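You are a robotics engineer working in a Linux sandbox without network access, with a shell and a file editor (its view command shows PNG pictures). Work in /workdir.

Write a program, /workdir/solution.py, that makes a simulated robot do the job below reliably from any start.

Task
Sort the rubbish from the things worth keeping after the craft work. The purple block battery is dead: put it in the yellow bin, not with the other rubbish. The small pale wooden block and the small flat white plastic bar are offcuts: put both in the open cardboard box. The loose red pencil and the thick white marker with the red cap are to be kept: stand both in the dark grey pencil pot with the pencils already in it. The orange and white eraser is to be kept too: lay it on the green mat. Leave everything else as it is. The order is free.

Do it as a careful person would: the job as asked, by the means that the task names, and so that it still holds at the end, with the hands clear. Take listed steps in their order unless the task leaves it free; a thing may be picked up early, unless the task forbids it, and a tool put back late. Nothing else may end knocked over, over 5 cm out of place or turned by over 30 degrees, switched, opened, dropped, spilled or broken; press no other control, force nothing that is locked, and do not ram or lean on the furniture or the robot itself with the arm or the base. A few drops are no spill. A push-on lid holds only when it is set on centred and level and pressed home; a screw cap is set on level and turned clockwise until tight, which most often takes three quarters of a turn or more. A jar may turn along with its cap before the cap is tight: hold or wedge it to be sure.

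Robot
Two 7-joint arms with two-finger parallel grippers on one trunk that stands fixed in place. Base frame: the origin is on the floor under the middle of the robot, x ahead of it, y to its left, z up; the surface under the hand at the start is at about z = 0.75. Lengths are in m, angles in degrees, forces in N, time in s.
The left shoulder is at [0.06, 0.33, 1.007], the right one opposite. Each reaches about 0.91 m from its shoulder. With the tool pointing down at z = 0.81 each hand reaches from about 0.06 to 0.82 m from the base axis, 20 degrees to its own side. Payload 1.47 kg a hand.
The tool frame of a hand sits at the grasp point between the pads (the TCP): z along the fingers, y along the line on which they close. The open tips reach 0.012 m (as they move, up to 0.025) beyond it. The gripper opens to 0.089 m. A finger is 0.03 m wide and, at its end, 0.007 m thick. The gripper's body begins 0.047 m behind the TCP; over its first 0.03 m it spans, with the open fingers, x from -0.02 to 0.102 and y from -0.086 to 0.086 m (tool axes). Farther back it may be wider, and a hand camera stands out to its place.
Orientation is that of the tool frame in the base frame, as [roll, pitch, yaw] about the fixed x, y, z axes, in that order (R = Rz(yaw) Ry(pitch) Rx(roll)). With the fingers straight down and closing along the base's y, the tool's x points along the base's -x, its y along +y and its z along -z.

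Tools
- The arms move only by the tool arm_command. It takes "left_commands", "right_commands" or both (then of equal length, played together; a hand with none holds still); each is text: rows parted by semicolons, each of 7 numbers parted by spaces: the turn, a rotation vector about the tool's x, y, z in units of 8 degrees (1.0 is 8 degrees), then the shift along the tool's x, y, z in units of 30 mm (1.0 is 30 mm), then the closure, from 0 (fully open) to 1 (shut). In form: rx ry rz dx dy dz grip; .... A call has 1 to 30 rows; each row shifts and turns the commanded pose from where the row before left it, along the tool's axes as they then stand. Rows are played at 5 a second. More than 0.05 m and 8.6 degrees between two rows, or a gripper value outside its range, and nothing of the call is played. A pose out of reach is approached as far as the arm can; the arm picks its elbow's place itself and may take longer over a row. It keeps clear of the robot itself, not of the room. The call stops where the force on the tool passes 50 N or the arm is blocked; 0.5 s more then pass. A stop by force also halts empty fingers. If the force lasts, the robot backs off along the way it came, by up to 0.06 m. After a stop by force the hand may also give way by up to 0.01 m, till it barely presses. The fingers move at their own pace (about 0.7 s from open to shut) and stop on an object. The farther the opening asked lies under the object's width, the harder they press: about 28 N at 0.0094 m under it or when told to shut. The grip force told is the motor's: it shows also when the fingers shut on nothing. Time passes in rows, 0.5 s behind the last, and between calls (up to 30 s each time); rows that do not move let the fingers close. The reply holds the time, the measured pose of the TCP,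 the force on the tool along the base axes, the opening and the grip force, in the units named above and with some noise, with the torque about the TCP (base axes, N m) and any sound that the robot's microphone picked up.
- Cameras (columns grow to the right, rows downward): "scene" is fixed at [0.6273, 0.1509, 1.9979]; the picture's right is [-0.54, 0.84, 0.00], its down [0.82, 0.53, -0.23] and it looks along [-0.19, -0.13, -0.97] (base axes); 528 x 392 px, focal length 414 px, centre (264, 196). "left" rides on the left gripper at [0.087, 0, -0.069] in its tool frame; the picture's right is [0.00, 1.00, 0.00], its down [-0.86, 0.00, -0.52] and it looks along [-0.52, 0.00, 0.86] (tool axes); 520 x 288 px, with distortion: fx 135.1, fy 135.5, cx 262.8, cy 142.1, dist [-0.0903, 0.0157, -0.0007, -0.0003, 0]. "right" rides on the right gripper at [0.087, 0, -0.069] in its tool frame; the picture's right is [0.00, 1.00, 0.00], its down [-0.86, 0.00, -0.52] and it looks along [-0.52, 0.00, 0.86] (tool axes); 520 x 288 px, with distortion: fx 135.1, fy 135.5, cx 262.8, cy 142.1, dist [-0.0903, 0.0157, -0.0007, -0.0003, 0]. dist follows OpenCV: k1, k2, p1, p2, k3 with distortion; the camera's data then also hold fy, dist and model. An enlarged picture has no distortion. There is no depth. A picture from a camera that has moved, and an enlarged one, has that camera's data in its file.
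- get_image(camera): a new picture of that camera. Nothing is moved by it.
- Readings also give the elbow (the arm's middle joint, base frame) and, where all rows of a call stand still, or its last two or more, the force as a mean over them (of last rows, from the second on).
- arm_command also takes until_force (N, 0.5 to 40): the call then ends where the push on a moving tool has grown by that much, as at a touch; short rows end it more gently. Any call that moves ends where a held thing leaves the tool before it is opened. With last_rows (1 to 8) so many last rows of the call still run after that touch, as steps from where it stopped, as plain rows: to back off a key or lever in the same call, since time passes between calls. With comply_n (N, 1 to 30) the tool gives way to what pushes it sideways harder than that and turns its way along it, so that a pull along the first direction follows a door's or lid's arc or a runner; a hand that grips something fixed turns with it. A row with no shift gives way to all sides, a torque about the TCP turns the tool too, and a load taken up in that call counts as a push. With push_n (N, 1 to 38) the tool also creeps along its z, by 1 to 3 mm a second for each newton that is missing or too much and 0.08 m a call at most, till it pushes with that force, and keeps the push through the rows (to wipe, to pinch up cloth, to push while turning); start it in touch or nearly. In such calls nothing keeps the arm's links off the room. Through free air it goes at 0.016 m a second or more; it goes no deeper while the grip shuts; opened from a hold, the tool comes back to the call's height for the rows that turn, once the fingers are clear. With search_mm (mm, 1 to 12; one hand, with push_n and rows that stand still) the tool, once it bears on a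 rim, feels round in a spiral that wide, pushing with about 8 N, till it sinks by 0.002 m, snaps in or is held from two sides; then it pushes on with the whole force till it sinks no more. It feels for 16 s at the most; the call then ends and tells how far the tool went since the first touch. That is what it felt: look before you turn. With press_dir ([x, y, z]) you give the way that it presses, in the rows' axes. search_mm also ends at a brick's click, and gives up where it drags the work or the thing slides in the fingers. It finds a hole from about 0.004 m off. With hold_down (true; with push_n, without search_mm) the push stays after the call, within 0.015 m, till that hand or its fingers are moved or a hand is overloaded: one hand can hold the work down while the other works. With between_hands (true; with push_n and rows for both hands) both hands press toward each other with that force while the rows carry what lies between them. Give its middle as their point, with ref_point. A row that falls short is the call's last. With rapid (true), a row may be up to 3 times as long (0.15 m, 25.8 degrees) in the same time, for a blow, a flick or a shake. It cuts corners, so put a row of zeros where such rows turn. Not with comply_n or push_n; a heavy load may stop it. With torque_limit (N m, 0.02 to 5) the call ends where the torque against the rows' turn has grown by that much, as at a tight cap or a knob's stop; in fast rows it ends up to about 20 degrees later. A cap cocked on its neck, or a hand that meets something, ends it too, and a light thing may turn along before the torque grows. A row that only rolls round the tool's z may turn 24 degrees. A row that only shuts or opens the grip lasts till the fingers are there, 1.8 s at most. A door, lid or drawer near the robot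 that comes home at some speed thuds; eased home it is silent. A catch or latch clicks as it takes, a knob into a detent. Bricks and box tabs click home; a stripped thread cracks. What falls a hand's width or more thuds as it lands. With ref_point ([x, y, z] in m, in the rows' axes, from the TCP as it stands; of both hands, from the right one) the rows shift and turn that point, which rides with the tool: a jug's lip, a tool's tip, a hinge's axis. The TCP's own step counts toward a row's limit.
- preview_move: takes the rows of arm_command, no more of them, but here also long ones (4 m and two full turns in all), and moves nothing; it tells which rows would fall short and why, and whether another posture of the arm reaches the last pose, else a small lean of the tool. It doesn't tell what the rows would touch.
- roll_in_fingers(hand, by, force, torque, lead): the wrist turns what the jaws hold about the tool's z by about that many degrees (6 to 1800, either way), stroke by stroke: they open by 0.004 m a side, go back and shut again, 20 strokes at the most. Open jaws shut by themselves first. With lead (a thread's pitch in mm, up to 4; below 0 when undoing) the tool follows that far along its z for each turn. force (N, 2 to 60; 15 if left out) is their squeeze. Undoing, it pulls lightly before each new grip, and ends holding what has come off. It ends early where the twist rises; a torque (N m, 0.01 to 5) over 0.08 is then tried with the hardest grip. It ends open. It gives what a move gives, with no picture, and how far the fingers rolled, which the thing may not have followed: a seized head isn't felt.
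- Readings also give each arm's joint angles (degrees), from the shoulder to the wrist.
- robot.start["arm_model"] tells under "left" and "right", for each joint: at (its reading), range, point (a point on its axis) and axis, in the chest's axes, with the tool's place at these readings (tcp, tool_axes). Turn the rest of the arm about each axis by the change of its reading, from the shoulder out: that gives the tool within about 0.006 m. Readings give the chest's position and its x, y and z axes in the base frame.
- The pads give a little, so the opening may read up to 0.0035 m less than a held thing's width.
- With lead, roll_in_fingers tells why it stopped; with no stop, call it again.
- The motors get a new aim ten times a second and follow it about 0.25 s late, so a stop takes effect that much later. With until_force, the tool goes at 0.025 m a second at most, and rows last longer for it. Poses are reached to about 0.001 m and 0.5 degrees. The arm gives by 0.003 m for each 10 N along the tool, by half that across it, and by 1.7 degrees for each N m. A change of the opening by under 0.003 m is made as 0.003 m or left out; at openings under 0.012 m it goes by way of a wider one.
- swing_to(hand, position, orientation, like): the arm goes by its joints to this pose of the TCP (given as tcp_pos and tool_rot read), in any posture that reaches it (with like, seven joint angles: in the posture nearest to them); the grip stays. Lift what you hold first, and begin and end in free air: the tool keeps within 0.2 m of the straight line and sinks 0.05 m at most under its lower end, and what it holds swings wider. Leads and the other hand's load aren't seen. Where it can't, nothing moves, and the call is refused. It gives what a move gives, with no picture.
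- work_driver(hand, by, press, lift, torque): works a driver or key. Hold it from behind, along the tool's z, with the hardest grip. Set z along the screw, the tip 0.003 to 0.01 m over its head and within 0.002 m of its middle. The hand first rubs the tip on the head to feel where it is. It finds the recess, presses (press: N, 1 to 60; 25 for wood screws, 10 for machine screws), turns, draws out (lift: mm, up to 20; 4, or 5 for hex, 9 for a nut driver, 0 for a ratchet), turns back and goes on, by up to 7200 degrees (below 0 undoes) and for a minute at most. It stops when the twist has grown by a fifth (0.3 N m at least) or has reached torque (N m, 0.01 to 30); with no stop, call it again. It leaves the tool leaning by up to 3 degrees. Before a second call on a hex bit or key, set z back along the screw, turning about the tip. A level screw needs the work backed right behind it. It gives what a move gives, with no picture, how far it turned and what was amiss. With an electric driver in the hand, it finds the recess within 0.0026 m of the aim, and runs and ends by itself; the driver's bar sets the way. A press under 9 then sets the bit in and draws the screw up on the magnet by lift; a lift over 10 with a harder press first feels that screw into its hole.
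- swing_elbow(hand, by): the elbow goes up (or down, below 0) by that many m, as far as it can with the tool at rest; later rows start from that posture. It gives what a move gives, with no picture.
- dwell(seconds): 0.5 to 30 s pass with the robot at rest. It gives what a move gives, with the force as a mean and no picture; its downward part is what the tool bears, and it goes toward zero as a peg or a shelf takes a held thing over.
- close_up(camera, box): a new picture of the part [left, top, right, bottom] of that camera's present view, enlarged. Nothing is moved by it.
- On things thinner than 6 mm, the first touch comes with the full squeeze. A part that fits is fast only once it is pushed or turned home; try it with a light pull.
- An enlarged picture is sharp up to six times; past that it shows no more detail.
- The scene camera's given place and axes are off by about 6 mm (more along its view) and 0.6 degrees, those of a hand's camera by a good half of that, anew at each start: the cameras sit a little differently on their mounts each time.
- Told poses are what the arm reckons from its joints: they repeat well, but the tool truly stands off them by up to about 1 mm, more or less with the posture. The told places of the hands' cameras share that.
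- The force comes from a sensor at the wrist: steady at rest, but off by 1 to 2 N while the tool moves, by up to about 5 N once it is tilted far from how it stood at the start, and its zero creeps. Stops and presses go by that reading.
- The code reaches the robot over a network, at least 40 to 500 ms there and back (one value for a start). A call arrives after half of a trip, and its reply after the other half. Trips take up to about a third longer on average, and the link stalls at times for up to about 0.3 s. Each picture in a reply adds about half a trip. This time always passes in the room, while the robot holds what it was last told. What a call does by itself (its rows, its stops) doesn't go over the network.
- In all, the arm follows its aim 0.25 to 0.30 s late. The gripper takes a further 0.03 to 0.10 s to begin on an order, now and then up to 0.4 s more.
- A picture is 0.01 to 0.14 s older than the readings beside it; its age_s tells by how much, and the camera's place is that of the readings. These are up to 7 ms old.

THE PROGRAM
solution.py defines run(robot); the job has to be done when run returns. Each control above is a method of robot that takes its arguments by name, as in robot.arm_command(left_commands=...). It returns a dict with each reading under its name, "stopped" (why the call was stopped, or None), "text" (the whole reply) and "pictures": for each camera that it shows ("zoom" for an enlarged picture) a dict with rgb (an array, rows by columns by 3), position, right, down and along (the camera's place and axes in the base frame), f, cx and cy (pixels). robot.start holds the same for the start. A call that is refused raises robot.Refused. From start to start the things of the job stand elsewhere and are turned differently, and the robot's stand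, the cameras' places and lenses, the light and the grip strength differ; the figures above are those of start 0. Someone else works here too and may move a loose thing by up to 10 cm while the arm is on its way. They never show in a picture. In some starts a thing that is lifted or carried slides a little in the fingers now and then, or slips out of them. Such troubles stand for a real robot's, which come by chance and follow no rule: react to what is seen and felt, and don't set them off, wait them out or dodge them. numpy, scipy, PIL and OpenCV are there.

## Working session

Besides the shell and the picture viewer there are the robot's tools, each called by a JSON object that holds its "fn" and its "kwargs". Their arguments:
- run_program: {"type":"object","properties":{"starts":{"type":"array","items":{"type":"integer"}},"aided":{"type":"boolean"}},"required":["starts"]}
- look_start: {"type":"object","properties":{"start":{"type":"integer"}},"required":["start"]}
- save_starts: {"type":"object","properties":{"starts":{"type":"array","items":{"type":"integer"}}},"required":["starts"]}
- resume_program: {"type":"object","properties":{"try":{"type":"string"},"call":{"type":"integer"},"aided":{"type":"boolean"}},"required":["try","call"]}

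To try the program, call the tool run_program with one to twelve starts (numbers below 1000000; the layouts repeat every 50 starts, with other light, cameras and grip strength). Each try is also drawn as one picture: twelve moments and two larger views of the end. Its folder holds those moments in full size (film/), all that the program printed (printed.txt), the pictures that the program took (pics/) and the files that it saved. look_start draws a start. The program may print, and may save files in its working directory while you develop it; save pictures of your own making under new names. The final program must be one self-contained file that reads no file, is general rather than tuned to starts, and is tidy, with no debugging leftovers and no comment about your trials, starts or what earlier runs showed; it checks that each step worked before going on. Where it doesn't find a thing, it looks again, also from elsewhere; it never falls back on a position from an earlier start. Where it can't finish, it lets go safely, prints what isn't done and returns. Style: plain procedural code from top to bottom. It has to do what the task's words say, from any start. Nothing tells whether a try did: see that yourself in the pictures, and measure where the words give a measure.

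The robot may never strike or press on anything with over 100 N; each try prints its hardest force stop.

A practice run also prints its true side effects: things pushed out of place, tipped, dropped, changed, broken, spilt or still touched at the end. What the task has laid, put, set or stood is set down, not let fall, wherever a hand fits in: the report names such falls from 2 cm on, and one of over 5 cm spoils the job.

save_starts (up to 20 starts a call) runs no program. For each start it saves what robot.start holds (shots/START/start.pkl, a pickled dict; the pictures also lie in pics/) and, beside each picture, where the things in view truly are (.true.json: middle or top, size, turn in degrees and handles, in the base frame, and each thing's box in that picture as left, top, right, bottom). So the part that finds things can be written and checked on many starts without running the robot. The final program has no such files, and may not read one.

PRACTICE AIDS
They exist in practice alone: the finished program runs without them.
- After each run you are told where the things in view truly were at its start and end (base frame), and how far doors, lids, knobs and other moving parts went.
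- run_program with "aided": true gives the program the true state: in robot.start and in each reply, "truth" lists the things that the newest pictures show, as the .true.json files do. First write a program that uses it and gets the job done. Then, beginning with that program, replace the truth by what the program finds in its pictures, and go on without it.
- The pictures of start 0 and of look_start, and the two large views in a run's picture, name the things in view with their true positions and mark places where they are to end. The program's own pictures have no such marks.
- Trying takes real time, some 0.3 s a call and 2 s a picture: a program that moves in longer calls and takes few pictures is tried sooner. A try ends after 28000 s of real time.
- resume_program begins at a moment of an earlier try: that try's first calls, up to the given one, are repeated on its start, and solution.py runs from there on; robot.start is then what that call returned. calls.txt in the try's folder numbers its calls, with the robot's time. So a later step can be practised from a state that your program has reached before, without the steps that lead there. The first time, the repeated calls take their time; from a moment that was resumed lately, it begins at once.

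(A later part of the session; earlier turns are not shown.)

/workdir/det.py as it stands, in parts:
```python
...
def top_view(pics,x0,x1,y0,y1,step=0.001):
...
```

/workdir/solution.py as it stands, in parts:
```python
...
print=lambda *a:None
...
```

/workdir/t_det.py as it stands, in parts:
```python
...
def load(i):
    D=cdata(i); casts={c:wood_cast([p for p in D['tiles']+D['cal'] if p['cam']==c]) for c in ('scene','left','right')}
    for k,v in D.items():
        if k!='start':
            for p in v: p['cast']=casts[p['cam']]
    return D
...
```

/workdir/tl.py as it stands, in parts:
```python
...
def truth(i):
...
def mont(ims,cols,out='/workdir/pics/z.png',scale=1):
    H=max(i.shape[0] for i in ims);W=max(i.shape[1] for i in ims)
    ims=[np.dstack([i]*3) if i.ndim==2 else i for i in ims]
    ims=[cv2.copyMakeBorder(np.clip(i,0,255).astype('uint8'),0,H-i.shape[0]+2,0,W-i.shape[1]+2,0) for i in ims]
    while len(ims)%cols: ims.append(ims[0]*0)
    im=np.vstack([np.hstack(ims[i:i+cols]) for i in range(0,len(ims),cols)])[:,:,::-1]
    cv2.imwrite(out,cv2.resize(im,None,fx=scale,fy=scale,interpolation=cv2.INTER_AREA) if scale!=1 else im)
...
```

```bash
cd /workdir && ls && wc -l *.py && cat vis.py det.py
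```

```text
cal.pkl
data
det.py
kin.py
mlib.py
mont.py
pics
potgeo.py
runs
shots
solution.py
start0
t_cal.py
t_det.py
tl.py
vis.py
   97 det.py
   33 kin.py
   38 mlib.py
    7 mont.py
   30 potgeo.py
  126 solution.py
    7 t_cal.py
   28 t_det.py
   27 tl.py
   65 vis.py
  458 total
import numpy as np, cv2
from scipy.optimize import least_squares, minimize
from kin import turn
TABLE=0.75
def mount(pic, fix):
    axes=np.column_stack([pic['right'],pic['down'],pic['along']])
    return dict(pic, eye=pic['position']+axes@fix[:3], axes=axes@turn(fix[3:]))
def project(pic,P):
    d=(P-pic['eye'])@pic['axes']
    return d[...,:2]/np.maximum(d[...,2:],1e-3)*pic['f']+[pic['cx'],pic['cy']]
def on_level(pic,uv,z):
    d=np.concatenate([(uv-[pic['cx'],pic['cy']])/pic['f'],np.ones_like(uv[...,:1])],-1)@pic['axes'].T
    return pic['eye']+d*((z-pic['eye'][2])/d[...,2:])
def sample(img,uv):
    uv=uv.astype(np.float32)
    return cv2.remap(img,uv[...,0],uv[...,1],cv2.INTER_LINEAR,borderMode=cv2.BORDER_REPLICATE)
def inside(pic,uv):
    h,w=pic['rgb'].shape[:2]
    return (uv[...,0]>1)&(uv[...,0]<w-2)&(uv[...,1]>1)&(uv[...,1]<h-2)
def grid(x0,x1,y0,y1,step,z):
    x,y=np.meshgrid(np.arange(x0,x1,step),np.arange(y0,y1,step),indexing='ij')
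    return np.dstack([x,y,np.full_like(x,z)])
def flatten(pics,G,key='rgb'):
    out=np.zeros(G.shape[:2]+(3,),np.float32); seen=np.zeros(G.shape[:2],bool)
    for pic in pics:
        uv=project(pic,G); new=inside(pic,uv)&~seen
        out[new]=sample(pic[key],uv)[new]; seen|=new
    return out,seen
def blur(a,s): return cv2.GaussianBlur(a,(0,0),s)
def grain(pics,G):
    rgb,seen=flatten(pics,G)
    log=np.log(blur(rgb,1.0)+8)
    warm=(log[...,0]-log[...,2]>0.15)&(log[...,0]>log[...,1])&seen
    flat=np.abs(log-np.log(cv2.medianBlur(rgb.astype(np.uint8),31)+8.)).max(2)<0.25
    ok=cv2.erode((warm&flat).astype(np.uint8),np.ones((5,5))).astype(np.float32)
    g=log.mean(2)
    return ((g-blur(g*ok,4)/(blur(ok,4)+1e-6))*ok).astype(np.float32),ok
def calibrate(scene,views,log=None):
    names=['scene','left','right']; x=np.zeros(19)
    G=grid(0.18,0.70,-0.36,0.36,0.001,TABLE)
    prior=np.r_[[0.008]*3,[0.01]*3,([0.004]*3+[0.006]*3)*2,0.002]
    fix=lambda pic,x: mount(pic,x[6*names.index(pic['cam']):][:6])
    for reach,scale in ((34,0.003),(4,0.0006)):
        ref=[fix(p,x) for p in scene]; base,base_ok=grain(ref,G); pairs=[]
        for view in views:
            pic=fix(view,x); g,ok=grain([pic],G); found=[]
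            for i in range(reach+24,G.shape[0]-reach-24,20):
                for j in range(reach+24,G.shape[1]-reach-24,20):
                    if ok[i-24:i+25,j-24:j+25].mean()<0.85: continue
                    r=reach+24
                    s=cv2.matchTemplate(base[i-r:i+r+1,j-r:j+r+1],g[i-24:i+25,j-24:j+25],cv2.TM_CCOEFF_NORMED)
                    a,b=np.unravel_index(s.argmax(),s.shape)
                    if s[a,b]<0.45 or min(a,b)==0 or max(a,b)==2*reach: continue
                    peak=lambda v: (v[0]-v[2])/(2*(v[0]+v[2]-2*v[1])-1e-9)
                    d=[a-reach+peak(s[a-1:a+2,b]),b-reach+peak(s[a,b-1:b+2]),0]
                    found.append([G[i,j],G[i,j]+0.001*np.array(d)])
            if found:
                found=np.array(found); pairs.append((view,project(pic,found[:,0]),project(ref[0],found[:,1])))
        def misfit(x,flat=True):
            z=TABLE
            e=[(on_level(fix(v,x),a,z)-on_level(fix(scene[0],x),b,z))[:,:2] for v,a,b in pairs]
            return np.r_[np.concatenate(e).ravel()/scale,x/prior] if flat else e
        x=least_squares(misfit,x,loss='cauchy',x_scale=prior).x
        if log: print('  n',[len(p[1]) for p in pairs],'med',[round(1e3*np.median(np.abs(e)),2) for e in misfit(x,False)])
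    return x
from vis import *
def ramp(a,lo,hi): return np.clip((a-lo)/(hi-lo),0,1).astype(np.float32)
def chroma(rgb):
    c=np.log(rgb.astype(np.float32)+8)
    return c.mean(2),c[...,0]-c[...,1],c[...,2]-c[...,1]
def wood_cast(pics):
    _,u,v=chroma(np.vstack([p['rgb'].reshape(-1,1,3)[::7] for p in pics]))
    m=(u>0.03)&(u<0.45)&(v<-0.08)&(v>-0.6)
    return np.median(u[m]),np.median(v[m])
def top_view(pics,x0,x1,y0,y1,step=0.001):
    eye=pics[0]['eye']; rgb,seen=flatten(pics,grid(x0,x1,y0,y1,step,TABLE))
    view=dict(rgb=rgb,seen=seen,eye=eye,axes=np.array([[0,1.,0],[1,0,0],[0,0,-1]]),f=(eye[2]-TABLE)/step,cx=(eye[1]-y0)/step,cy=(eye[0]-x0)/step,step=step,cast=pics[0]['cast'])
    l,u,v=chroma(blur(rgb,0.6)); u-=view['cast'][0]; v-=view['cast'][1]
    green=ramp(u,-0.45,-0.8)*ramp(v,0.5,0.35)
    ground=seen&((green>0.5)|((np.abs(u)<0.12)&(np.abs(v)<0.2)))
    level=l+0.3*green
    k=max(1,round(0.004/step)); small=level[::k,::k]; w=ground[::k,::k].astype(np.float32)
    fill=(blur(small*w,6)+1e-3*np.median(level[ground] if ground.any() else level))/(blur(w,6)+1e-3)
    light=cv2.medianBlur(np.clip(np.where(w>0,small,fill)*40,0,255).astype(np.uint8),19).astype(np.float32)/40
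    fine=l-blur(l,0.004/step)
    l=l-cv2.resize(blur(light,1.5),l.shape[::-1])
    grey=ramp(v,0.08,0.18)*ramp(u,0.03,-0.06)*ramp(u,-0.5,-0.35)
    woody=ramp(np.abs(u),0.22,0.13)*ramp(np.abs(v),0.22,0.12)
    maps=dict(green=green,
        white=ramp(l,0.25,0.5)*grey,
        red=ramp(u,0.06,0.3)*ramp(v,0.0,0.1)*ramp(l,-0.9,-0.6),
        orange=ramp(u,-0.12,-0.03)*ramp(v,0.22,0.12)*ramp(l+u-np.minimum(v,0),0.12,0.32)*ramp(u-0.25*np.minimum(v,0),0.75,0.6),
        pale=ramp(l,0.12,0.32)*woody,
        slate=ramp(l,0.05,-0.15)*grey,
        metal=ramp(l,-0.15,0.3)*grey,
        purple=ramp(l,0.0,-0.25)*ramp(u,-0.05,0.08)*ramp(v,0.15,0.28),
        dark=ramp(l,-0.35,-0.7),
        yellow=ramp(v,-0.25,-0.45)*ramp(np.abs(u),0.25,0.15),
        brown=woody,
        bare=np.maximum(woody*ramp(l,0.33,0.25)*ramp(l,-0.7,-0.5),green),
        ridge=ramp(fine,-0.03,0.09),groove=ramp(fine,0.03,-0.07))
    return dict(view,**{k:m*seen for k,m in maps.items()},l=l,u=u,v=v)
def patch(x0,x1,y0,y1,z,n=24):
    k=np.arange(n)
    a,b=(k+0.5)/n,((k*0.618034)%1*(n-1)+0.5)/n
    if x1-x0<y1-y0: a,b=b,a
    return np.column_stack([x0+a*(x1-x0),y0+b*(y1-y0),np.full(n,z)])
def ring(r,z,n=48):
    a=np.arange(n)*2*np.pi/n
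    return np.column_stack([r*np.cos(a),r*np.sin(a),np.full(n,z)])
def face(colour,x0,x1,width,z,ends=(0,1),rim=0.004):
    h=width/2
    edges=[patch(x0,x1,h,h+rim,z),patch(x0,x1,-h-rim,-h,z)]+[patch(a,a+rim,-h,h,z) for a in np.array([x0-rim,x1])[list(ends)]]
    return [(colour,patch(x0,x1,-h,h,z,48),1)]+[(colour,e,-0.8) for e in edges]
def lip(x0,x1,y0,y1,z,inward):
    return [('ridge',patch(x0,x1,y0,y1,z),0.9),('groove',patch(x0,x1,y0,y1,z)+[*inward,0],0.7)]
MODELS={
 'bar':[((0.06,0.016,0.005),face('white',-0.03,0.03,0.016,0.007))],
 'block':[((0.06,0.018,0.009),face('pale',-0.03,0.03,0.018,0.009))],
 'eraser':[((0.062,0.022,0.012),face('white',0.0085,0.031,0.022,0.012)+face('orange',-0.0295,0.0085,0.023,0.012,ends=(0,)))],
 'marker':[((0.135,0.018,0.018),face('white',-0.06,0.018,0.017,0.01)+face('red',0.021,0.068,0.018,0.01,ends=(1,),rim=0.006))],
 'pencil':[((0.138,0.008,0.007),face('red',-0.069,0.0525,0.008,0.004))],
 'battery':[((0.026,0.018,0.049),[('metal',ring(0.0018,0.048,6)+[s*0.0064,0,0],1) for s in (1,-1)]+[('slate',np.vstack([patch(-0.012,0.012,s*0.0062-0.0015,s*0.0062+0.0015,0.046,12) for s in (1,-1)]+[patch(x-0.001,x+0.001,-0.005,0.005,0.046,5) for x in (-0.0115,0,0.0115)]),1),('bare',ring(0.045,0,16),0.7)])],
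 'box':[((0.208,0.247,0.14),[('brown',patch(-0.07,0.07,-0.09,0.09,0.14,8),1)]+lip(-0.085,-0.081,-0.1,0.1,0.14,(0.0045,0))+lip(0.081,0.085,-0.1,0.1,0.14,(-0.0045,0))+lip(-0.08,0.08,0.1015,0.1055,0.14,(0,-0.0045))+lip(-0.08,0.08,-0.1055,-0.1015,0.14,(0,0.0045)))],
 'bin':[((0.15,0.235,0.125),[('yellow',patch(-0.07,0.07,-0.08,0.11,0.125,16),1),('yellow',patch(-0.07,0.07,-0.1,0.11,0.003,16),1)]+[(c,patch(*e,0.125),0.9) for e in ((-0.075,-0.071,-0.117,0.117),(0.071,0.075,-0.117,0.117),(-0.07,0.07,0.1135,0.1175)) for c in ('ridge','yellow')])],
 'pot':[((0.072,0.072,0.095),[('dark',np.vstack([ring(r,0.095,16) for r in (0.012,0.022,0.028)]),1),('ridge',ring(0.035,0.095),0.9),('groove',ring(0.031,0.095),0.9),('bare',ring(0.075,0,24),0.9)])],
}
def rate(view,terms,poses,floor=0.0):
    total=np.ones(len(poses),np.float32); poses=poses.astype(np.float32)
    for colour,points,weight in terms:
        alive=np.flatnonzero(total>floor)
        gain=(view['f']/(view['eye'][2]-TABLE-points[:,2])).astype(np.float32); px,py=points.T[:2].astype(np.float32)
        for part in np.array_split(alive,len(alive)//20000+1):
            if not len(part): continue
            x,y,a=poses[part].T[...,None]; c,s=np.cos(np.radians(a)),np.sin(np.radians(a))
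            col=(y-np.float32(view['eye'][1])+s*px+c*py)*gain+np.float32(view['cx']); row=(x-np.float32(view['eye'][0])+c*px-s*py)*gain+np.float32(view['cy'])
            m=cv2.remap(view[colour],col,row,cv2.INTER_LINEAR).mean(1)
            total[part]*=1-weight*(1-m) if weight>0 else 1+weight*m
    return total
def locate(view,name,area,best_n=1):
    found=[]
    for size,terms in MODELS[name]:
        big=size[1]>0.1
        step=0.004 if big else 0.002; astep=360 if name=='pot' else 3 if size[0]>0.1 else 8
        G=grid(*area,step,TABLE+size[2]).reshape(-1,3)
        colour,points,_=terms[0]
        if not big:
            near=cv2.dilate((view[colour]>0.35).astype(np.uint8),np.ones((1+2*int(np.abs(points[:,:2].mean(0)).max()/view['step']+1),)*2))
            uv=project(view,G); ok=inside(view,uv); G=G[ok]; uv=uv[ok].astype(int); G=G[near[uv[:,1],uv[:,0]]>0]
        angles=np.arange(0,180 if name in ('box','bar','block') else 360,astep)
        poses=np.column_stack([np.repeat(G[:,:2],len(angles),0),np.tile(angles,len(G))])
        if not len(poses): continue
        s=rate(view,terms,poses,0.015 if big else 0.04)
        cube=np.stack(np.meshgrid(*[np.linspace(-1,1,5)]*3),-1).reshape(-1,3)*[step,step,astep%360]
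        for _ in range(6):
            p=poses[s.argmax()]
            s[(np.hypot(*(poses[:,:2]-p[:2]).T)<0.012)&(np.abs((poses[:,2]-p[2]+180)%360-180)<20)]=0
            for scale in (1,1,0.5,0.25,0.12):
                t=rate(view,terms,p+scale*cube); p=p+scale*cube[t.argmax()]
            found.append((float(t.max()),p,size))
    found.sort(key=lambda f:-f[0])
    return found
```

```bash
cd /workdir && cat kin.py mlib.py tl.py t_det.py solution.py
```

```text
import numpy as np, cv2
from scipy.spatial.transform import Rotation as Rot
def turn(v): return cv2.Rodrigues(np.asarray(v,float))[0]
def rotvec(R): return cv2.Rodrigues(R)[0].ravel()
def tool(yaw=0,tilt=0):
    return turn([0,0,np.radians(yaw)])@np.diag([-1.,1,-1])@turn([0,np.radians(tilt),0])
def arm(start,h):
    m={k:np.array(v,float) for k,v in start['arm_model'][h].items()}
    C=np.array(start['chest axes']).T; c=np.array(start['chest position'])
    return dict(at=m['at'],range=m['range'],point=m['point']@C.T+c,axis=m['axis']@C.T/np.linalg.norm(m['axis'],axis=1)[:,None],tcp=C@m['tcp']+c,R=Rot.from_matrix(C@m['tool_axes'].T).as_matrix())
def fk(m,q):
    R=np.eye(3);t=np.zeros(3);P=[];A=[]
    for p,a,d in zip(m['point'],m['axis'],np.radians(q-m['at'])):
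        P.append(R@p+t);A.append(R@a)
        Q=turn(a*d); t=t+R@(p-Q@p); R=R@Q
    return R@m['tcp']+t,R@m['R'],np.array(P),np.array(A)
def ik(m,q,p,R):
    q=np.array(q,float)
    for i in range(12):
        p0,R0,P,A=fk(m,q)
        e=np.r_[p-p0,0.3*rotvec(R@R0.T)]
        if np.abs(e).max()<3e-4: return q,True
        J=np.vstack([np.cross(A,p0-P).T,0.3*A.T])
        q+=np.degrees(J.T@np.linalg.solve(J@J.T+2e-4*np.eye(6),e))
    return q,False
def track(m,q,a,b):
    a=np.array(a,float);b=np.array(b,float)
    n=int(max(np.linalg.norm(b[:3]-a[:3])/0.04,np.abs(b[3:]-a[3:]).max()/8))+1
    out=[]
    for s in np.linspace(a,b,n+1)[1:]:
        q,ok=ik(m,q,s[:3],tool(s[3],s[4])); out.append(q)
        if not ok: return q,False,out
    return q,True,out
S={}
def note(r):
    if 'left_tcp_pos' in r: S['r']=r
    return r
def pose(h):
    r=S['r']; return np.array(r[h+'_tcp_pos']), Rot.from_euler('xyz',r[h+'_tool_rot'],degrees=True).as_matrix()
def init(robot):
    note(robot.start)
    for h in ('left','right'):
        S[h]=np.r_[pose(h)[0],0,0]; S[h+'g']=0
def move(robot,h,way,step=0.04,**kw):
    p,R=pose(h); a=np.r_[p,S[h][3:]]; rs=[]
    for b in way:
        b=np.array(b,float)
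        n=int(max(np.linalg.norm(b[:3]-a[:3])/step,np.linalg.norm(b[3:]-a[3:])/7.5))+1
        for s in np.linspace(a,b,n+1)[1:]:
            Q=tool(*s[3:]); rs.append(' '.join('%.5f'%v for v in [*np.degrees(rotvec(R.T@Q))/8,*(R.T@(s[:3]-p)/0.03),S[h+'g']])); p,R=s[:3],Q
        a=b
    for i in range(0,len(rs),30):
        r=note(robot.arm_command(**{h+'_commands':';'.join(rs[i:i+30])},**kw))
        if r['stopped']: break
    S[h]=a
    p,Q=pose(h)
    print(h,'t',r['t'],'at',p,'err',np.round((p-a[:3])*1e3,1),round(np.degrees(np.linalg.norm(rotvec(R.T@Q))),2),'w',r[h+'_width'],r[h+'_finger_force'],'F',r[h+'_ft_force'],'q',np.round(r[h+'_joint angles']).astype(int),'ez',r[h+'_elbow'][2], [k for k in r if not k.startswith(('left_','right_','chest','left joints','right joints')) and k not in ('t','text','stopped','truth','pictures')])
    return r
def grip(robot,h,w):
    g=1-w/0.089
    S[h+'g']=g
    r=note(robot.arm_command(**{h+'_commands':'0 0 0 0 0 0 %.4f'%g}))
    print(h,'grip',w,r[h+'_width'],r[h+'_finger_force'],r[h+'_ft_force'])
    return r
def zoom(robot,cam,p,half):
    c=robot.start['pictures'][cam]
    if cam=='scene': d=np.array(p)-c['position']; v=np.array([d@c['right'],d@c['down'],d@c['along']]); W,H=528,392
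    else:
        t,R=pose(cam); d=R.T@(np.array(p)-t)-[0.087,0,-0.069]; v=np.array([d[1],d@[-.856,0,-.517],d@[-.517,0,.856]]); W,H=520,288
    u,w=c['cx']+c['f']*v[0]/v[2],c['cy']+c['f']*v[1]/v[2]; r=half*c['f']/v[2]
    return robot.close_up(camera=cam,box=[int(max(0,u-r*W/H)),int(max(0,w-r)),int(min(W,u+r*W/H)),int(min(H,w+r))])['pictures']['zoom']
import json,pickle,numpy as np
def truth(i):
    d={}
    for c in ('scene','left','right'):
        for t in json.load(open(f'/workdir/shots/{i}/pics/000_{c}.true.json'))['things']:
            if t['name']=='pencil':
                d.setdefault('pencil',{})[tuple(t['centre'])]=t
            else: d.setdefault(t['name'],t)
    d['pencil']=list(d.get('pencil',{}).values())
    return d
def start(i): return pickle.load(open(f'/workdir/shots/{i}/start.pkl','rb'))
import cv2
def data(i): return pickle.load(open(f'/workdir/data/{i}.pkl','rb'))
def mont(ims,cols,out='/workdir/pics/z.png',scale=1):
    H=max(i.shape[0] for i in ims);W=max(i.shape[1] for i in ims)
    ims=[np.dstack([i]*3) if i.ndim==2 else i for i in ims]
    ims=[cv2.copyMakeBorder(np.clip(i,0,255).astype('uint8'),0,H-i.shape[0]+2,0,W-i.shape[1]+2,0) for i in ims]
    while len(ims)%cols: ims.append(ims[0]*0)
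    im=np.vstack([np.hstack(ims[i:i+cols]) for i in range(0,len(ims),cols)])[:,:,::-1]
    cv2.imwrite(out,cv2.resize(im,None,fx=scale,fy=scale,interpolation=cv2.INTER_AREA) if scale!=1 else im)
IDS=(0,1,2,3,4,7,9,10,14,21,27,39)
def cdata(i):
    from vis import mount
    D=data(i); x=pickle.load(open('/workdir/cal.pkl','rb'))[i]
    for k,v in D.items():
        if k!='start': D[k]=[mount(p,x[6*['scene','left','right'].index(p['cam']):][:6]) for p in v]
    return D
from det import *; from tl import *; import time,sys
N={'bar':'acrylic bar','block':'beech block','eraser':'eraser','marker':'marker pen','pencil':'blunt pencil','battery':'block battery','box':'open cardboard box','bin':'used battery bin','pot':'pencil pot'}
def load(i):
    D=cdata(i); casts={c:wood_cast([p for p in D['tiles']+D['cal'] if p['cam']==c]) for c in ('scene','left','right')}
    for k,v in D.items():
        if k!='start':
            for p in v: p['cast']=casts[p['cam']]
    return D
def rep(n,f,t):
    per={'bar':180,'block':180,'box':180,'battery':180,'pot':1e-9}.get(n,360)
    if not f: return 'none'.ljust(34)
    s,p,_=f[0]; e=(p[:2]-t['centre'][:2])*1e3; other=max([0]+[g[0] for g in f if np.hypot(*(g[1][:2]-t['centre'][:2]))>0.03])
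    return '%.2f/%.2f %5.1f %5.1f %6.1f%s'%(s,other,*e,(p[2]-t['yaw']+per/2)%per-per/2,' !!' if np.hypot(*e)>6 else '   ')
if __name__=='__main__':
  names=sys.argv[1:] or N; out={n:[] for n in names}; tm={n:0 for n in names}
  for i in IDS:
    D=load(i); T=truth(i)
    V=top_view(D['tiles']+D['s used battery bin']+D['s open cardboard box']+D['whole'],0.1,0.95,-0.85,0.9)
    for n in names:
        t0=time.time(); t=T[N[n]]
        area={'box':(0.25,0.6,0.1,0.72),'bin':(0.25,0.6,-0.72,-0.1)}.get(n,(0.18,0.8,-0.48,0.45))
        s='%2d '%i+rep(n,locate(V,n,area),t); tm[n]+=time.time()-t0
        if N[n] in D or n=='pot':
            x,y=t['centre'][:2]; r=0.4 if n in('box','bin') else 0.2
            W=top_view(D.get(N[n],D['pot'])[:1],x-r,x+r,y-r,y+r,0.001 if r>.3 else 0.0007)
            s+=' | '+rep(n,locate(W,n,(x-.11,x+.11,y-.11,y+.11)),t)
        out[n].append(s)
  for n in names: print(n,round(tm[n]/12,1),'s'); print('\n'.join(out[n]))
import numpy as np, cv2
from scipy.spatial.transform import Rotation as Rot
def turn(v): return cv2.Rodrigues(np.asarray(v,float))[0]
def rotvec(R): return cv2.Rodrigues(R)[0].ravel()
def tool(yaw=0,tilt=0):
    return turn([0,0,np.radians(yaw)])@np.diag([-1.,1,-1])@turn([0,np.radians(tilt),0])
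def arm(start,h):
    m={k:np.array(v,float) for k,v in start['arm_model'][h].items()}
    C=np.array(start['chest axes']).T; c=np.array(start['chest position'])
    return dict(at=m['at'],range=m['range'],point=m['point']@C.T+c,axis=m['axis']@C.T/np.linalg.norm(m['axis'],axis=1)[:,None],tcp=C@m['tcp']+c,R=Rot.from_matrix(C@m['tool_axes'].T).as_matrix())
def fk(m,q):
    R=np.eye(3);t=np.zeros(3);P=[];A=[]
    for p,a,d in zip(m['point'],m['axis'],np.radians(q-m['at'])):
        P.append(R@p+t);A.append(R@a)
        Q=turn(a*d); t=t+R@(p-Q@p); R=R@Q
    return R@m['tcp']+t,R@m['R'],np.array(P),np.array(A)
def ik(m,q,p,R):
    q=np.array(q,float)
    for i in range(12):
        p0,R0,P,A=fk(m,q)
        e=np.r_[p-p0,0.3*rotvec(R@R0.T)]
        if np.abs(e).max()<3e-4: return q,True
        J=np.vstack([np.cross(A,p0-P).T,0.3*A.T])
        q+=np.degrees(J.T@np.linalg.solve(J@J.T+2e-4*np.eye(6),e))
    return q,False
def track(m,q,a,b):
    a=np.array(a,float);b=np.array(b,float)
    n=int(max(np.linalg.norm(b[:3]-a[:3])/0.04,np.abs(b[3:]-a[3:]).max()/8))+1
    out=[]
    for s in np.linspace(a,b,n+1)[1:]:
        q,ok=ik(m,q,s[:3],tool(s[3],s[4])); out.append(q)
        if not ok: return q,False,out
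    return q,True,out
S={}
def note(r):
    if 'left_tcp_pos' in r: S['r']=r
    return r
def pose(h):
    r=S['r']; return np.array(r[h+'_tcp_pos']), Rot.from_euler('xyz',r[h+'_tool_rot'],degrees=True).as_matrix()
def init(robot):
    note(robot.start)
    for h in ('left','right'):
        S[h]=np.r_[pose(h)[0],0,0]; S[h+'g']=0
def move(robot,h,way,step=0.04,**kw):
    p,R=pose(h); a=np.r_[p,S[h][3:]]; rs=[]
    for b in way:
        b=np.array(b,float)
        n=int(max(np.linalg.norm(b[:3]-a[:3])/step,np.linalg.norm(b[3:]-a[3:])/7.5))+1
        for s in np.linspace(a,b,n+1)[1:]:
            Q=tool(*s[3:]); rs.append(' '.join('%.5f'%v for v in [*np.degrees(rotvec(R.T@Q))/8,*(R.T@(s[:3]-p)/0.03),S[h+'g']])); p,R=s[:3],Q
        a=b
    rs+=['0 0 0 0 0 0 %f'%S[h+'g']]*2
    for i in range(0,len(rs),30):
        r=note(robot.arm_command(**{h+'_commands':';'.join(rs[i:i+30])},**kw))
        if r['stopped']: break
    S[h]=a
    p,Q=pose(h)
    print(h,'t',r['t'],'at',p,'err',np.round((p-a[:3])*1e3,1),round(np.degrees(np.linalg.norm(rotvec(R.T@Q))),2),'w',r[h+'_width'],r[h+'_finger_force'],'F',r[h+'_ft_force'],'q',np.round(r[h+'_joint angles']).astype(int),'ez',r[h+'_elbow'][2], [k for k in r if not k.startswith(('left_','right_','chest','left joints','right joints')) and k not in ('t','text','stopped','truth','pictures')])
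    return r
def grip(robot,h,w):
    g=1-w/0.089
    S[h+'g']=g
    r=note(robot.arm_command(**{h+'_commands':'0 0 0 0 0 0 %.4f'%g}))
    print(h,'grip',w,r[h+'_width'],r[h+'_finger_force'],r[h+'_ft_force'])
    return r
def zoom(robot,cam,p,half):
    c=robot.start['pictures'][cam]
    if cam=='scene': d=np.array(p)-c['position']; v=np.array([d@c['right'],d@c['down'],d@c['along']]); W,H=528,392
    else:
        t,R=pose(cam); d=R.T@(np.array(p)-t)-[0.087,0,-0.069]; v=np.array([d[1],d@[-.856,0,-.517],d@[-.517,0,.856]]); W,H=520,288
    u,w=c['cx']+c['f']*v[0]/v[2],c['cy']+c['f']*v[1]/v[2]; r=half*c['f']/v[2]
    return robot.close_up(camera=cam,box=[int(max(0,u-r*W/H)),int(max(0,w-r)),int(min(W,u+r*W/H)),int(min(H,w+r))])['pictures']['zoom']
import pickle
PARK={'left':[0.08,0.68,1.05,120,0],'right':[0.08,-0.68,1.05,-120,0]}
print=lambda *a:None
def run(robot):
    init(robot); D={'start':robot.start}
    T={t['name']:t for t in robot.start['truth']}
    def tr(r):
        for t in r.get('truth',[]):
            if t['name'] in T and t['name']!='pencil' and np.abs(np.array(t['centre'])-T[t['name']]['centre']).max()>0.003: print('MOVED',t['name'],T[t['name']]['centre'],t['centre'],S['r']['t'])
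            T[t['name']]=t
    def shot(key,cam,box):
        r=robot.close_up(camera=cam,box=box); tr(r)
        c=dict(r['pictures']['zoom'],cam=cam,truth=r['truth'],T=dict(T))
        if cam!='scene': c['tcp'],c['R']=pose(cam)
        D.setdefault(key,[]).append(c)
    def zshot(key,cam,p,half):
        t,R=pose(cam); d=R.T@(np.array(p)-t)-[0.087,0,-0.069]; v=np.array([d[1],d@[-.856,0,-.517],d@[-.517,0,.856]]); W,H=520,288
        u,w=262.8+135*v[0]/v[2],142+135*v[1]/v[2]; r=half*135/v[2]
        shot(key,cam,[int(max(0,u-r*W/H)),int(max(0,w-r)),int(min(W,u+r*W/H)),int(min(H,w+r))])
    def park(h):
        s=1 if h=='left' else -1
        move(robot,h,[[0.36,0.42*s,1.08,60*s,0],PARK[h]])
    park('left')
    for h,s in (('right',-1),('left',1)):
        for w in ([0.44,0.08,1.0,10,0],[0.5,0.08,1.05,90,15],[0.50,0.05,1.0,170,0],[0.46,0.1,1.0,230,-15]):
            move(robot,h,[[w[0],w[1]*s,w[2],w[3]*s,w[4]]]); shot('cal',h,[135,20,390,160])
        pot=np.array(T['pencil pot']['centre'])
        if h=='left':
            for yaw,dx,dy in ((180,0,0),(180,-0.09,0.05),(90,0.05,0.09)):
                R=tool(yaw,0); p=pot+[dx,dy,0]-R@[0.087,0,0]
                move(robot,h,[[p[0],p[1],0.98,yaw,0]]); zshot('pot',h,[pot[0],pot[1],0.86],0.085)
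        for n in (['block battery','marker pen','eraser','used battery bin'] if h=='right' else ['blunt pencil','beech block','acrylic bar','open cardboard box']):
            if n not in T: continue
            c=T[n]['centre']
            if np.hypot(c[0]-0.06,c[1]-0.33*s)>0.62: continue
            yaw=s*((s*T[n]['yaw']-30)%180+30)
            big=T[n]['size'][1]>0.1
            move(robot,h,[[c[0],c[1],1.06 if big else 0.97,yaw,0]])
            if big: shot(n,h,[105,5,420,180])
            else: zshot(n,h,c,0.11)
        park(h)
    c=robot.start['pictures']['scene']
    shot('whole','scene',[0,0,528,392])
    k=1000/c['f']; w,hh=528/k,392/k
    g=np.array([[x,y,0.75] for x in np.arange(0.2,0.8,0.02) for y in np.arange(-0.45,0.45,0.02)])-c['position']
    u=c['cx']+c['f']*(g@c['right'])/(g@c['along']);v=c['cy']+c['f']*(g@c['down'])/(g@c['along'])
    u0,u1,v0,v1=max(0,u.min()),min(528,u.max()),max(0,v.min()),min(392,v.max())
    for a in np.linspace(u0,max(u0,u1-w),int(np.ceil((u1-u0)/w))):
        for b in np.linspace(v0,max(v0,v1-hh),int(np.ceil((v1-v0)/hh))):
            if ((u>a)&(u<a+w)&(v>b)&(v<b+hh)).any(): shot('tiles','scene',[int(a),int(b),int(min(528,a+w)),int(min(392,b+hh))])
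    for n in ('used battery bin','open cardboard box'):
        p=np.array(T[n]['centre'])-c['position']; u=c['cx']+c['f']*(p@c['right'])/(p@c['along']);v=c['cy']+c['f']*(p@c['down'])/(p@c['along'])
        shot('s '+n,'scene',[int(max(0,u-w/2)),int(max(0,v-hh/2)),int(min(528,u+w/2)),int(min(392,v+hh/2))])
    pickle.dump(D,open('data.pkl','wb'))
```

View /workdir/start0/pics/000_scene.png

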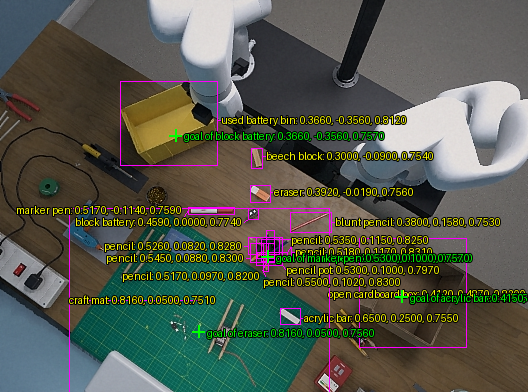

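```bash
cd /workdir && cat > t_v.py <<'E'
from t_det import *
D=load(0)
V=top_view(D['tiles']+D['s used battery bin']+D['s open cardboard box']+D['whole'],0.1,0.95,-0.7,0.7)
mont([V['rgb'][::-1,::-1]],1)
T=truth(0)
for k,t in T.items():
    for u in (t if isinstance(t,list) else [t]): print({a:b for a,b in u.items() if a not in('box',)})
E
python3 t_v.py | cut -c1-260; cat potgeo.py; ls runs
```

```text
{'name': 'block battery', 'centre': [0.459, 0.0, 0.774], 'size': [0.026, 0.018, 0.049], 'yaw': 153.0, 'tilt': 0, 'foot_top_z': [0.75, 0.799]}
{'name': 'used battery bin', 'centre': [0.366, -0.356, 0.812], 'size': [0.15, 0.235, 0.125], 'yaw': -122.0, 'tilt': 0, 'foot_top_z': [0.75, 0.875], 'handles': [[0.269, -0.295, 0.815]]}
{'name': 'beech block', 'centre': [0.3, -0.09, 0.754], 'size': [0.06, 0.018, 0.009], 'yaw': 48.0, 'tilt': 0, 'foot_top_z': [0.75, 0.759]}
{'name': 'open cardboard box', 'centre': [0.412, 0.487, 0.82], 'size': [0.208, 0.247, 0.14], 'yaw': -88.0, 'tilt': 0, 'foot_top_z': [0.75, 0.89]}
{'name': 'acrylic bar', 'centre': [0.65, 0.25, 0.755], 'size': [0.06, 0.016, 0.005], 'yaw': -90.0, 'tilt': 0, 'foot_top_z': [0.753, 0.758]}
{'name': 'eraser', 'centre': [0.392, -0.019, 0.756], 'size': [0.062, 0.022, 0.012], 'yaw': -90.0, 'tilt': 0, 'foot_top_z': [0.75, 0.762]}
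{'name': 'craft mat', 'centre': [0.816, 0.05, 0.751], 'size': [0.6, 0.45, 0.003], 'yaw': -90.0, 'tilt': 0, 'foot_top_z': [0.75, 0.753]}
{'name': 'blunt pencil', 'centre': [0.38, 0.158, 0.753], 'size': [0.138, 0.008, 0.007], 'yaw': 147.0, 'tilt': 0, 'foot_top_z': [0.75, 0.757]}
{'name': 'pencil pot', 'centre': [0.53, 0.1, 0.797], 'size': [0.072, 0.072, 0.095], 'yaw': -90.0, 'tilt': 0, 'foot_top_z': [0.75, 0.845]}
{'name': 'marker pen', 'centre': [0.517, -0.114, 0.759], 'size': [0.135, 0.02, 0.018], 'yaw': 123.0, 'tilt': 0, 'foot_top_z': [0.75, 0.768]}
{'name': 'pencil', 'centre': [0.518, 0.117, 0.831], 'size': [0.175, 0.008, 0.007], 'yaw': 153.0, 'tilt': 111, 'foot_top_z': [0.753, 0.909]}
{'name': 'pencil', 'centre': [0.517, 0.097, 0.82], 'size': [0.15, 0.008, 0.007], 'yaw': -132.0, 'tilt': 119, 'foot_top_z': [0.754, 0.887]}
{'name': 'pencil', 'centre': [0.526, 0.082, 0.828], 'size': [0.168, 0.008, 0.007], 'yaw': -76.0, 'tilt': 116, 'foot_top_z': [0.753, 0.902]}
{'name': 'pencil', 'centre': [0.535, 0.115, 0.825], 'size': [0.16, 0.008, 0.007], 'yaw': 107.0, 'tilt': 119, 'foot_top_z': [0.754, 0.896]}
{'name': 'pencil', 'centre': [0.545, 0.088, 0.83], 'size': [0.172, 0.008, 0.007], 'yaw': -13.0, 'tilt': 117, 'foot_top_z': [0.753, 0.906]}
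{'name': 'pencil', 'centre': [0.55, 0.102, 0.83], 'size': [0.172, 0.008, 0.007], 'yaw': 38.0, 'tilt': 114, 'foot_top_z': [0.753, 0.906]}
from tl import *
from scipy.optimize import minimize
t=truth(0); p=np.array(t['pencil pot']['centre']); p[2]=0.75
P=[]
for q in sorted(t['pencil'],key=lambda q:q['yaw']):
    L=q['size'][0]; c=np.array(q['centre'])-p
    h=q['foot_top_z'][1]-q['foot_top_z'][0]
    th=np.arccos((h-0.0017)/L); y=np.radians(q['yaw'])
    d=np.array([np.sin(th)*np.cos(y),np.sin(th)*np.sin(y),np.cos(th)])
    a,b=c-d*L/2,c+d*L/2
    rim=a+d*(0.095-a[2])/d[2]
    print(q['yaw'],round(np.degrees(th),1),np.round(a*1e3,1),np.round(b*1e3,1),'rim',np.round(rim*1e3,1),round(np.hypot(*rim[:2])*1e3,1),round(np.hypot(*a[:2])*1e3,1))
    P.append((a,b))
pts=np.vstack([np.linspace(a,b,120) for a,b in P])
def clear(x,z0=0.004):
    a=np.array([x[0],x[1],0.004]); b=np.array([x[2],x[3],0.095]); d=(b-a)/np.linalg.norm(b-a)
    s=np.clip((pts-a)@d,z0-0.004,0.3); r=np.linalg.norm(pts-a-s[:,None]*d,axis=1).min()-0.0038
    return min(r,0.033-np.hypot(x[0],x[1]),0.033-np.hypot(x[2],x[3]))
if __name__=='__main__':
  rng=np.random.default_rng(0); res=[]
  for k in range(300):
    r=minimize(lambda x:-clear(x),rng.uniform(-.025,.025,4),method='Nelder-Mead',options=dict(xatol=1e-5,fatol=1e-6))
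    res.append((-r.fun,r.x))
  res.sort(key=lambda r:-r[0]); seen=[]
  for c,x in res:
    if any(np.abs(x-s).max()<0.008 for s in seen): continue
    seen.append(x); print(round(c*1e3,1),np.round(x*1e3,1),'tilt',round(np.degrees(np.arctan2(np.hypot(*(x[2:]-x[:2])),0.091)),1))
    if len(seen)>14: break
  g=np.arange(-0.03,0.0301,0.003)
  for x in g: print(' '.join('%3d'%round(max(-9,clear([x,y,x,y])*1e3)) for y in g))
003_start0
004_start0
005_start0
006_start0
007_start0
007_start1
007_start2
007_start3
008_start10
008_start14
008_start21
008_start27
008_start39
008_start4
008_start7
008_start9
```

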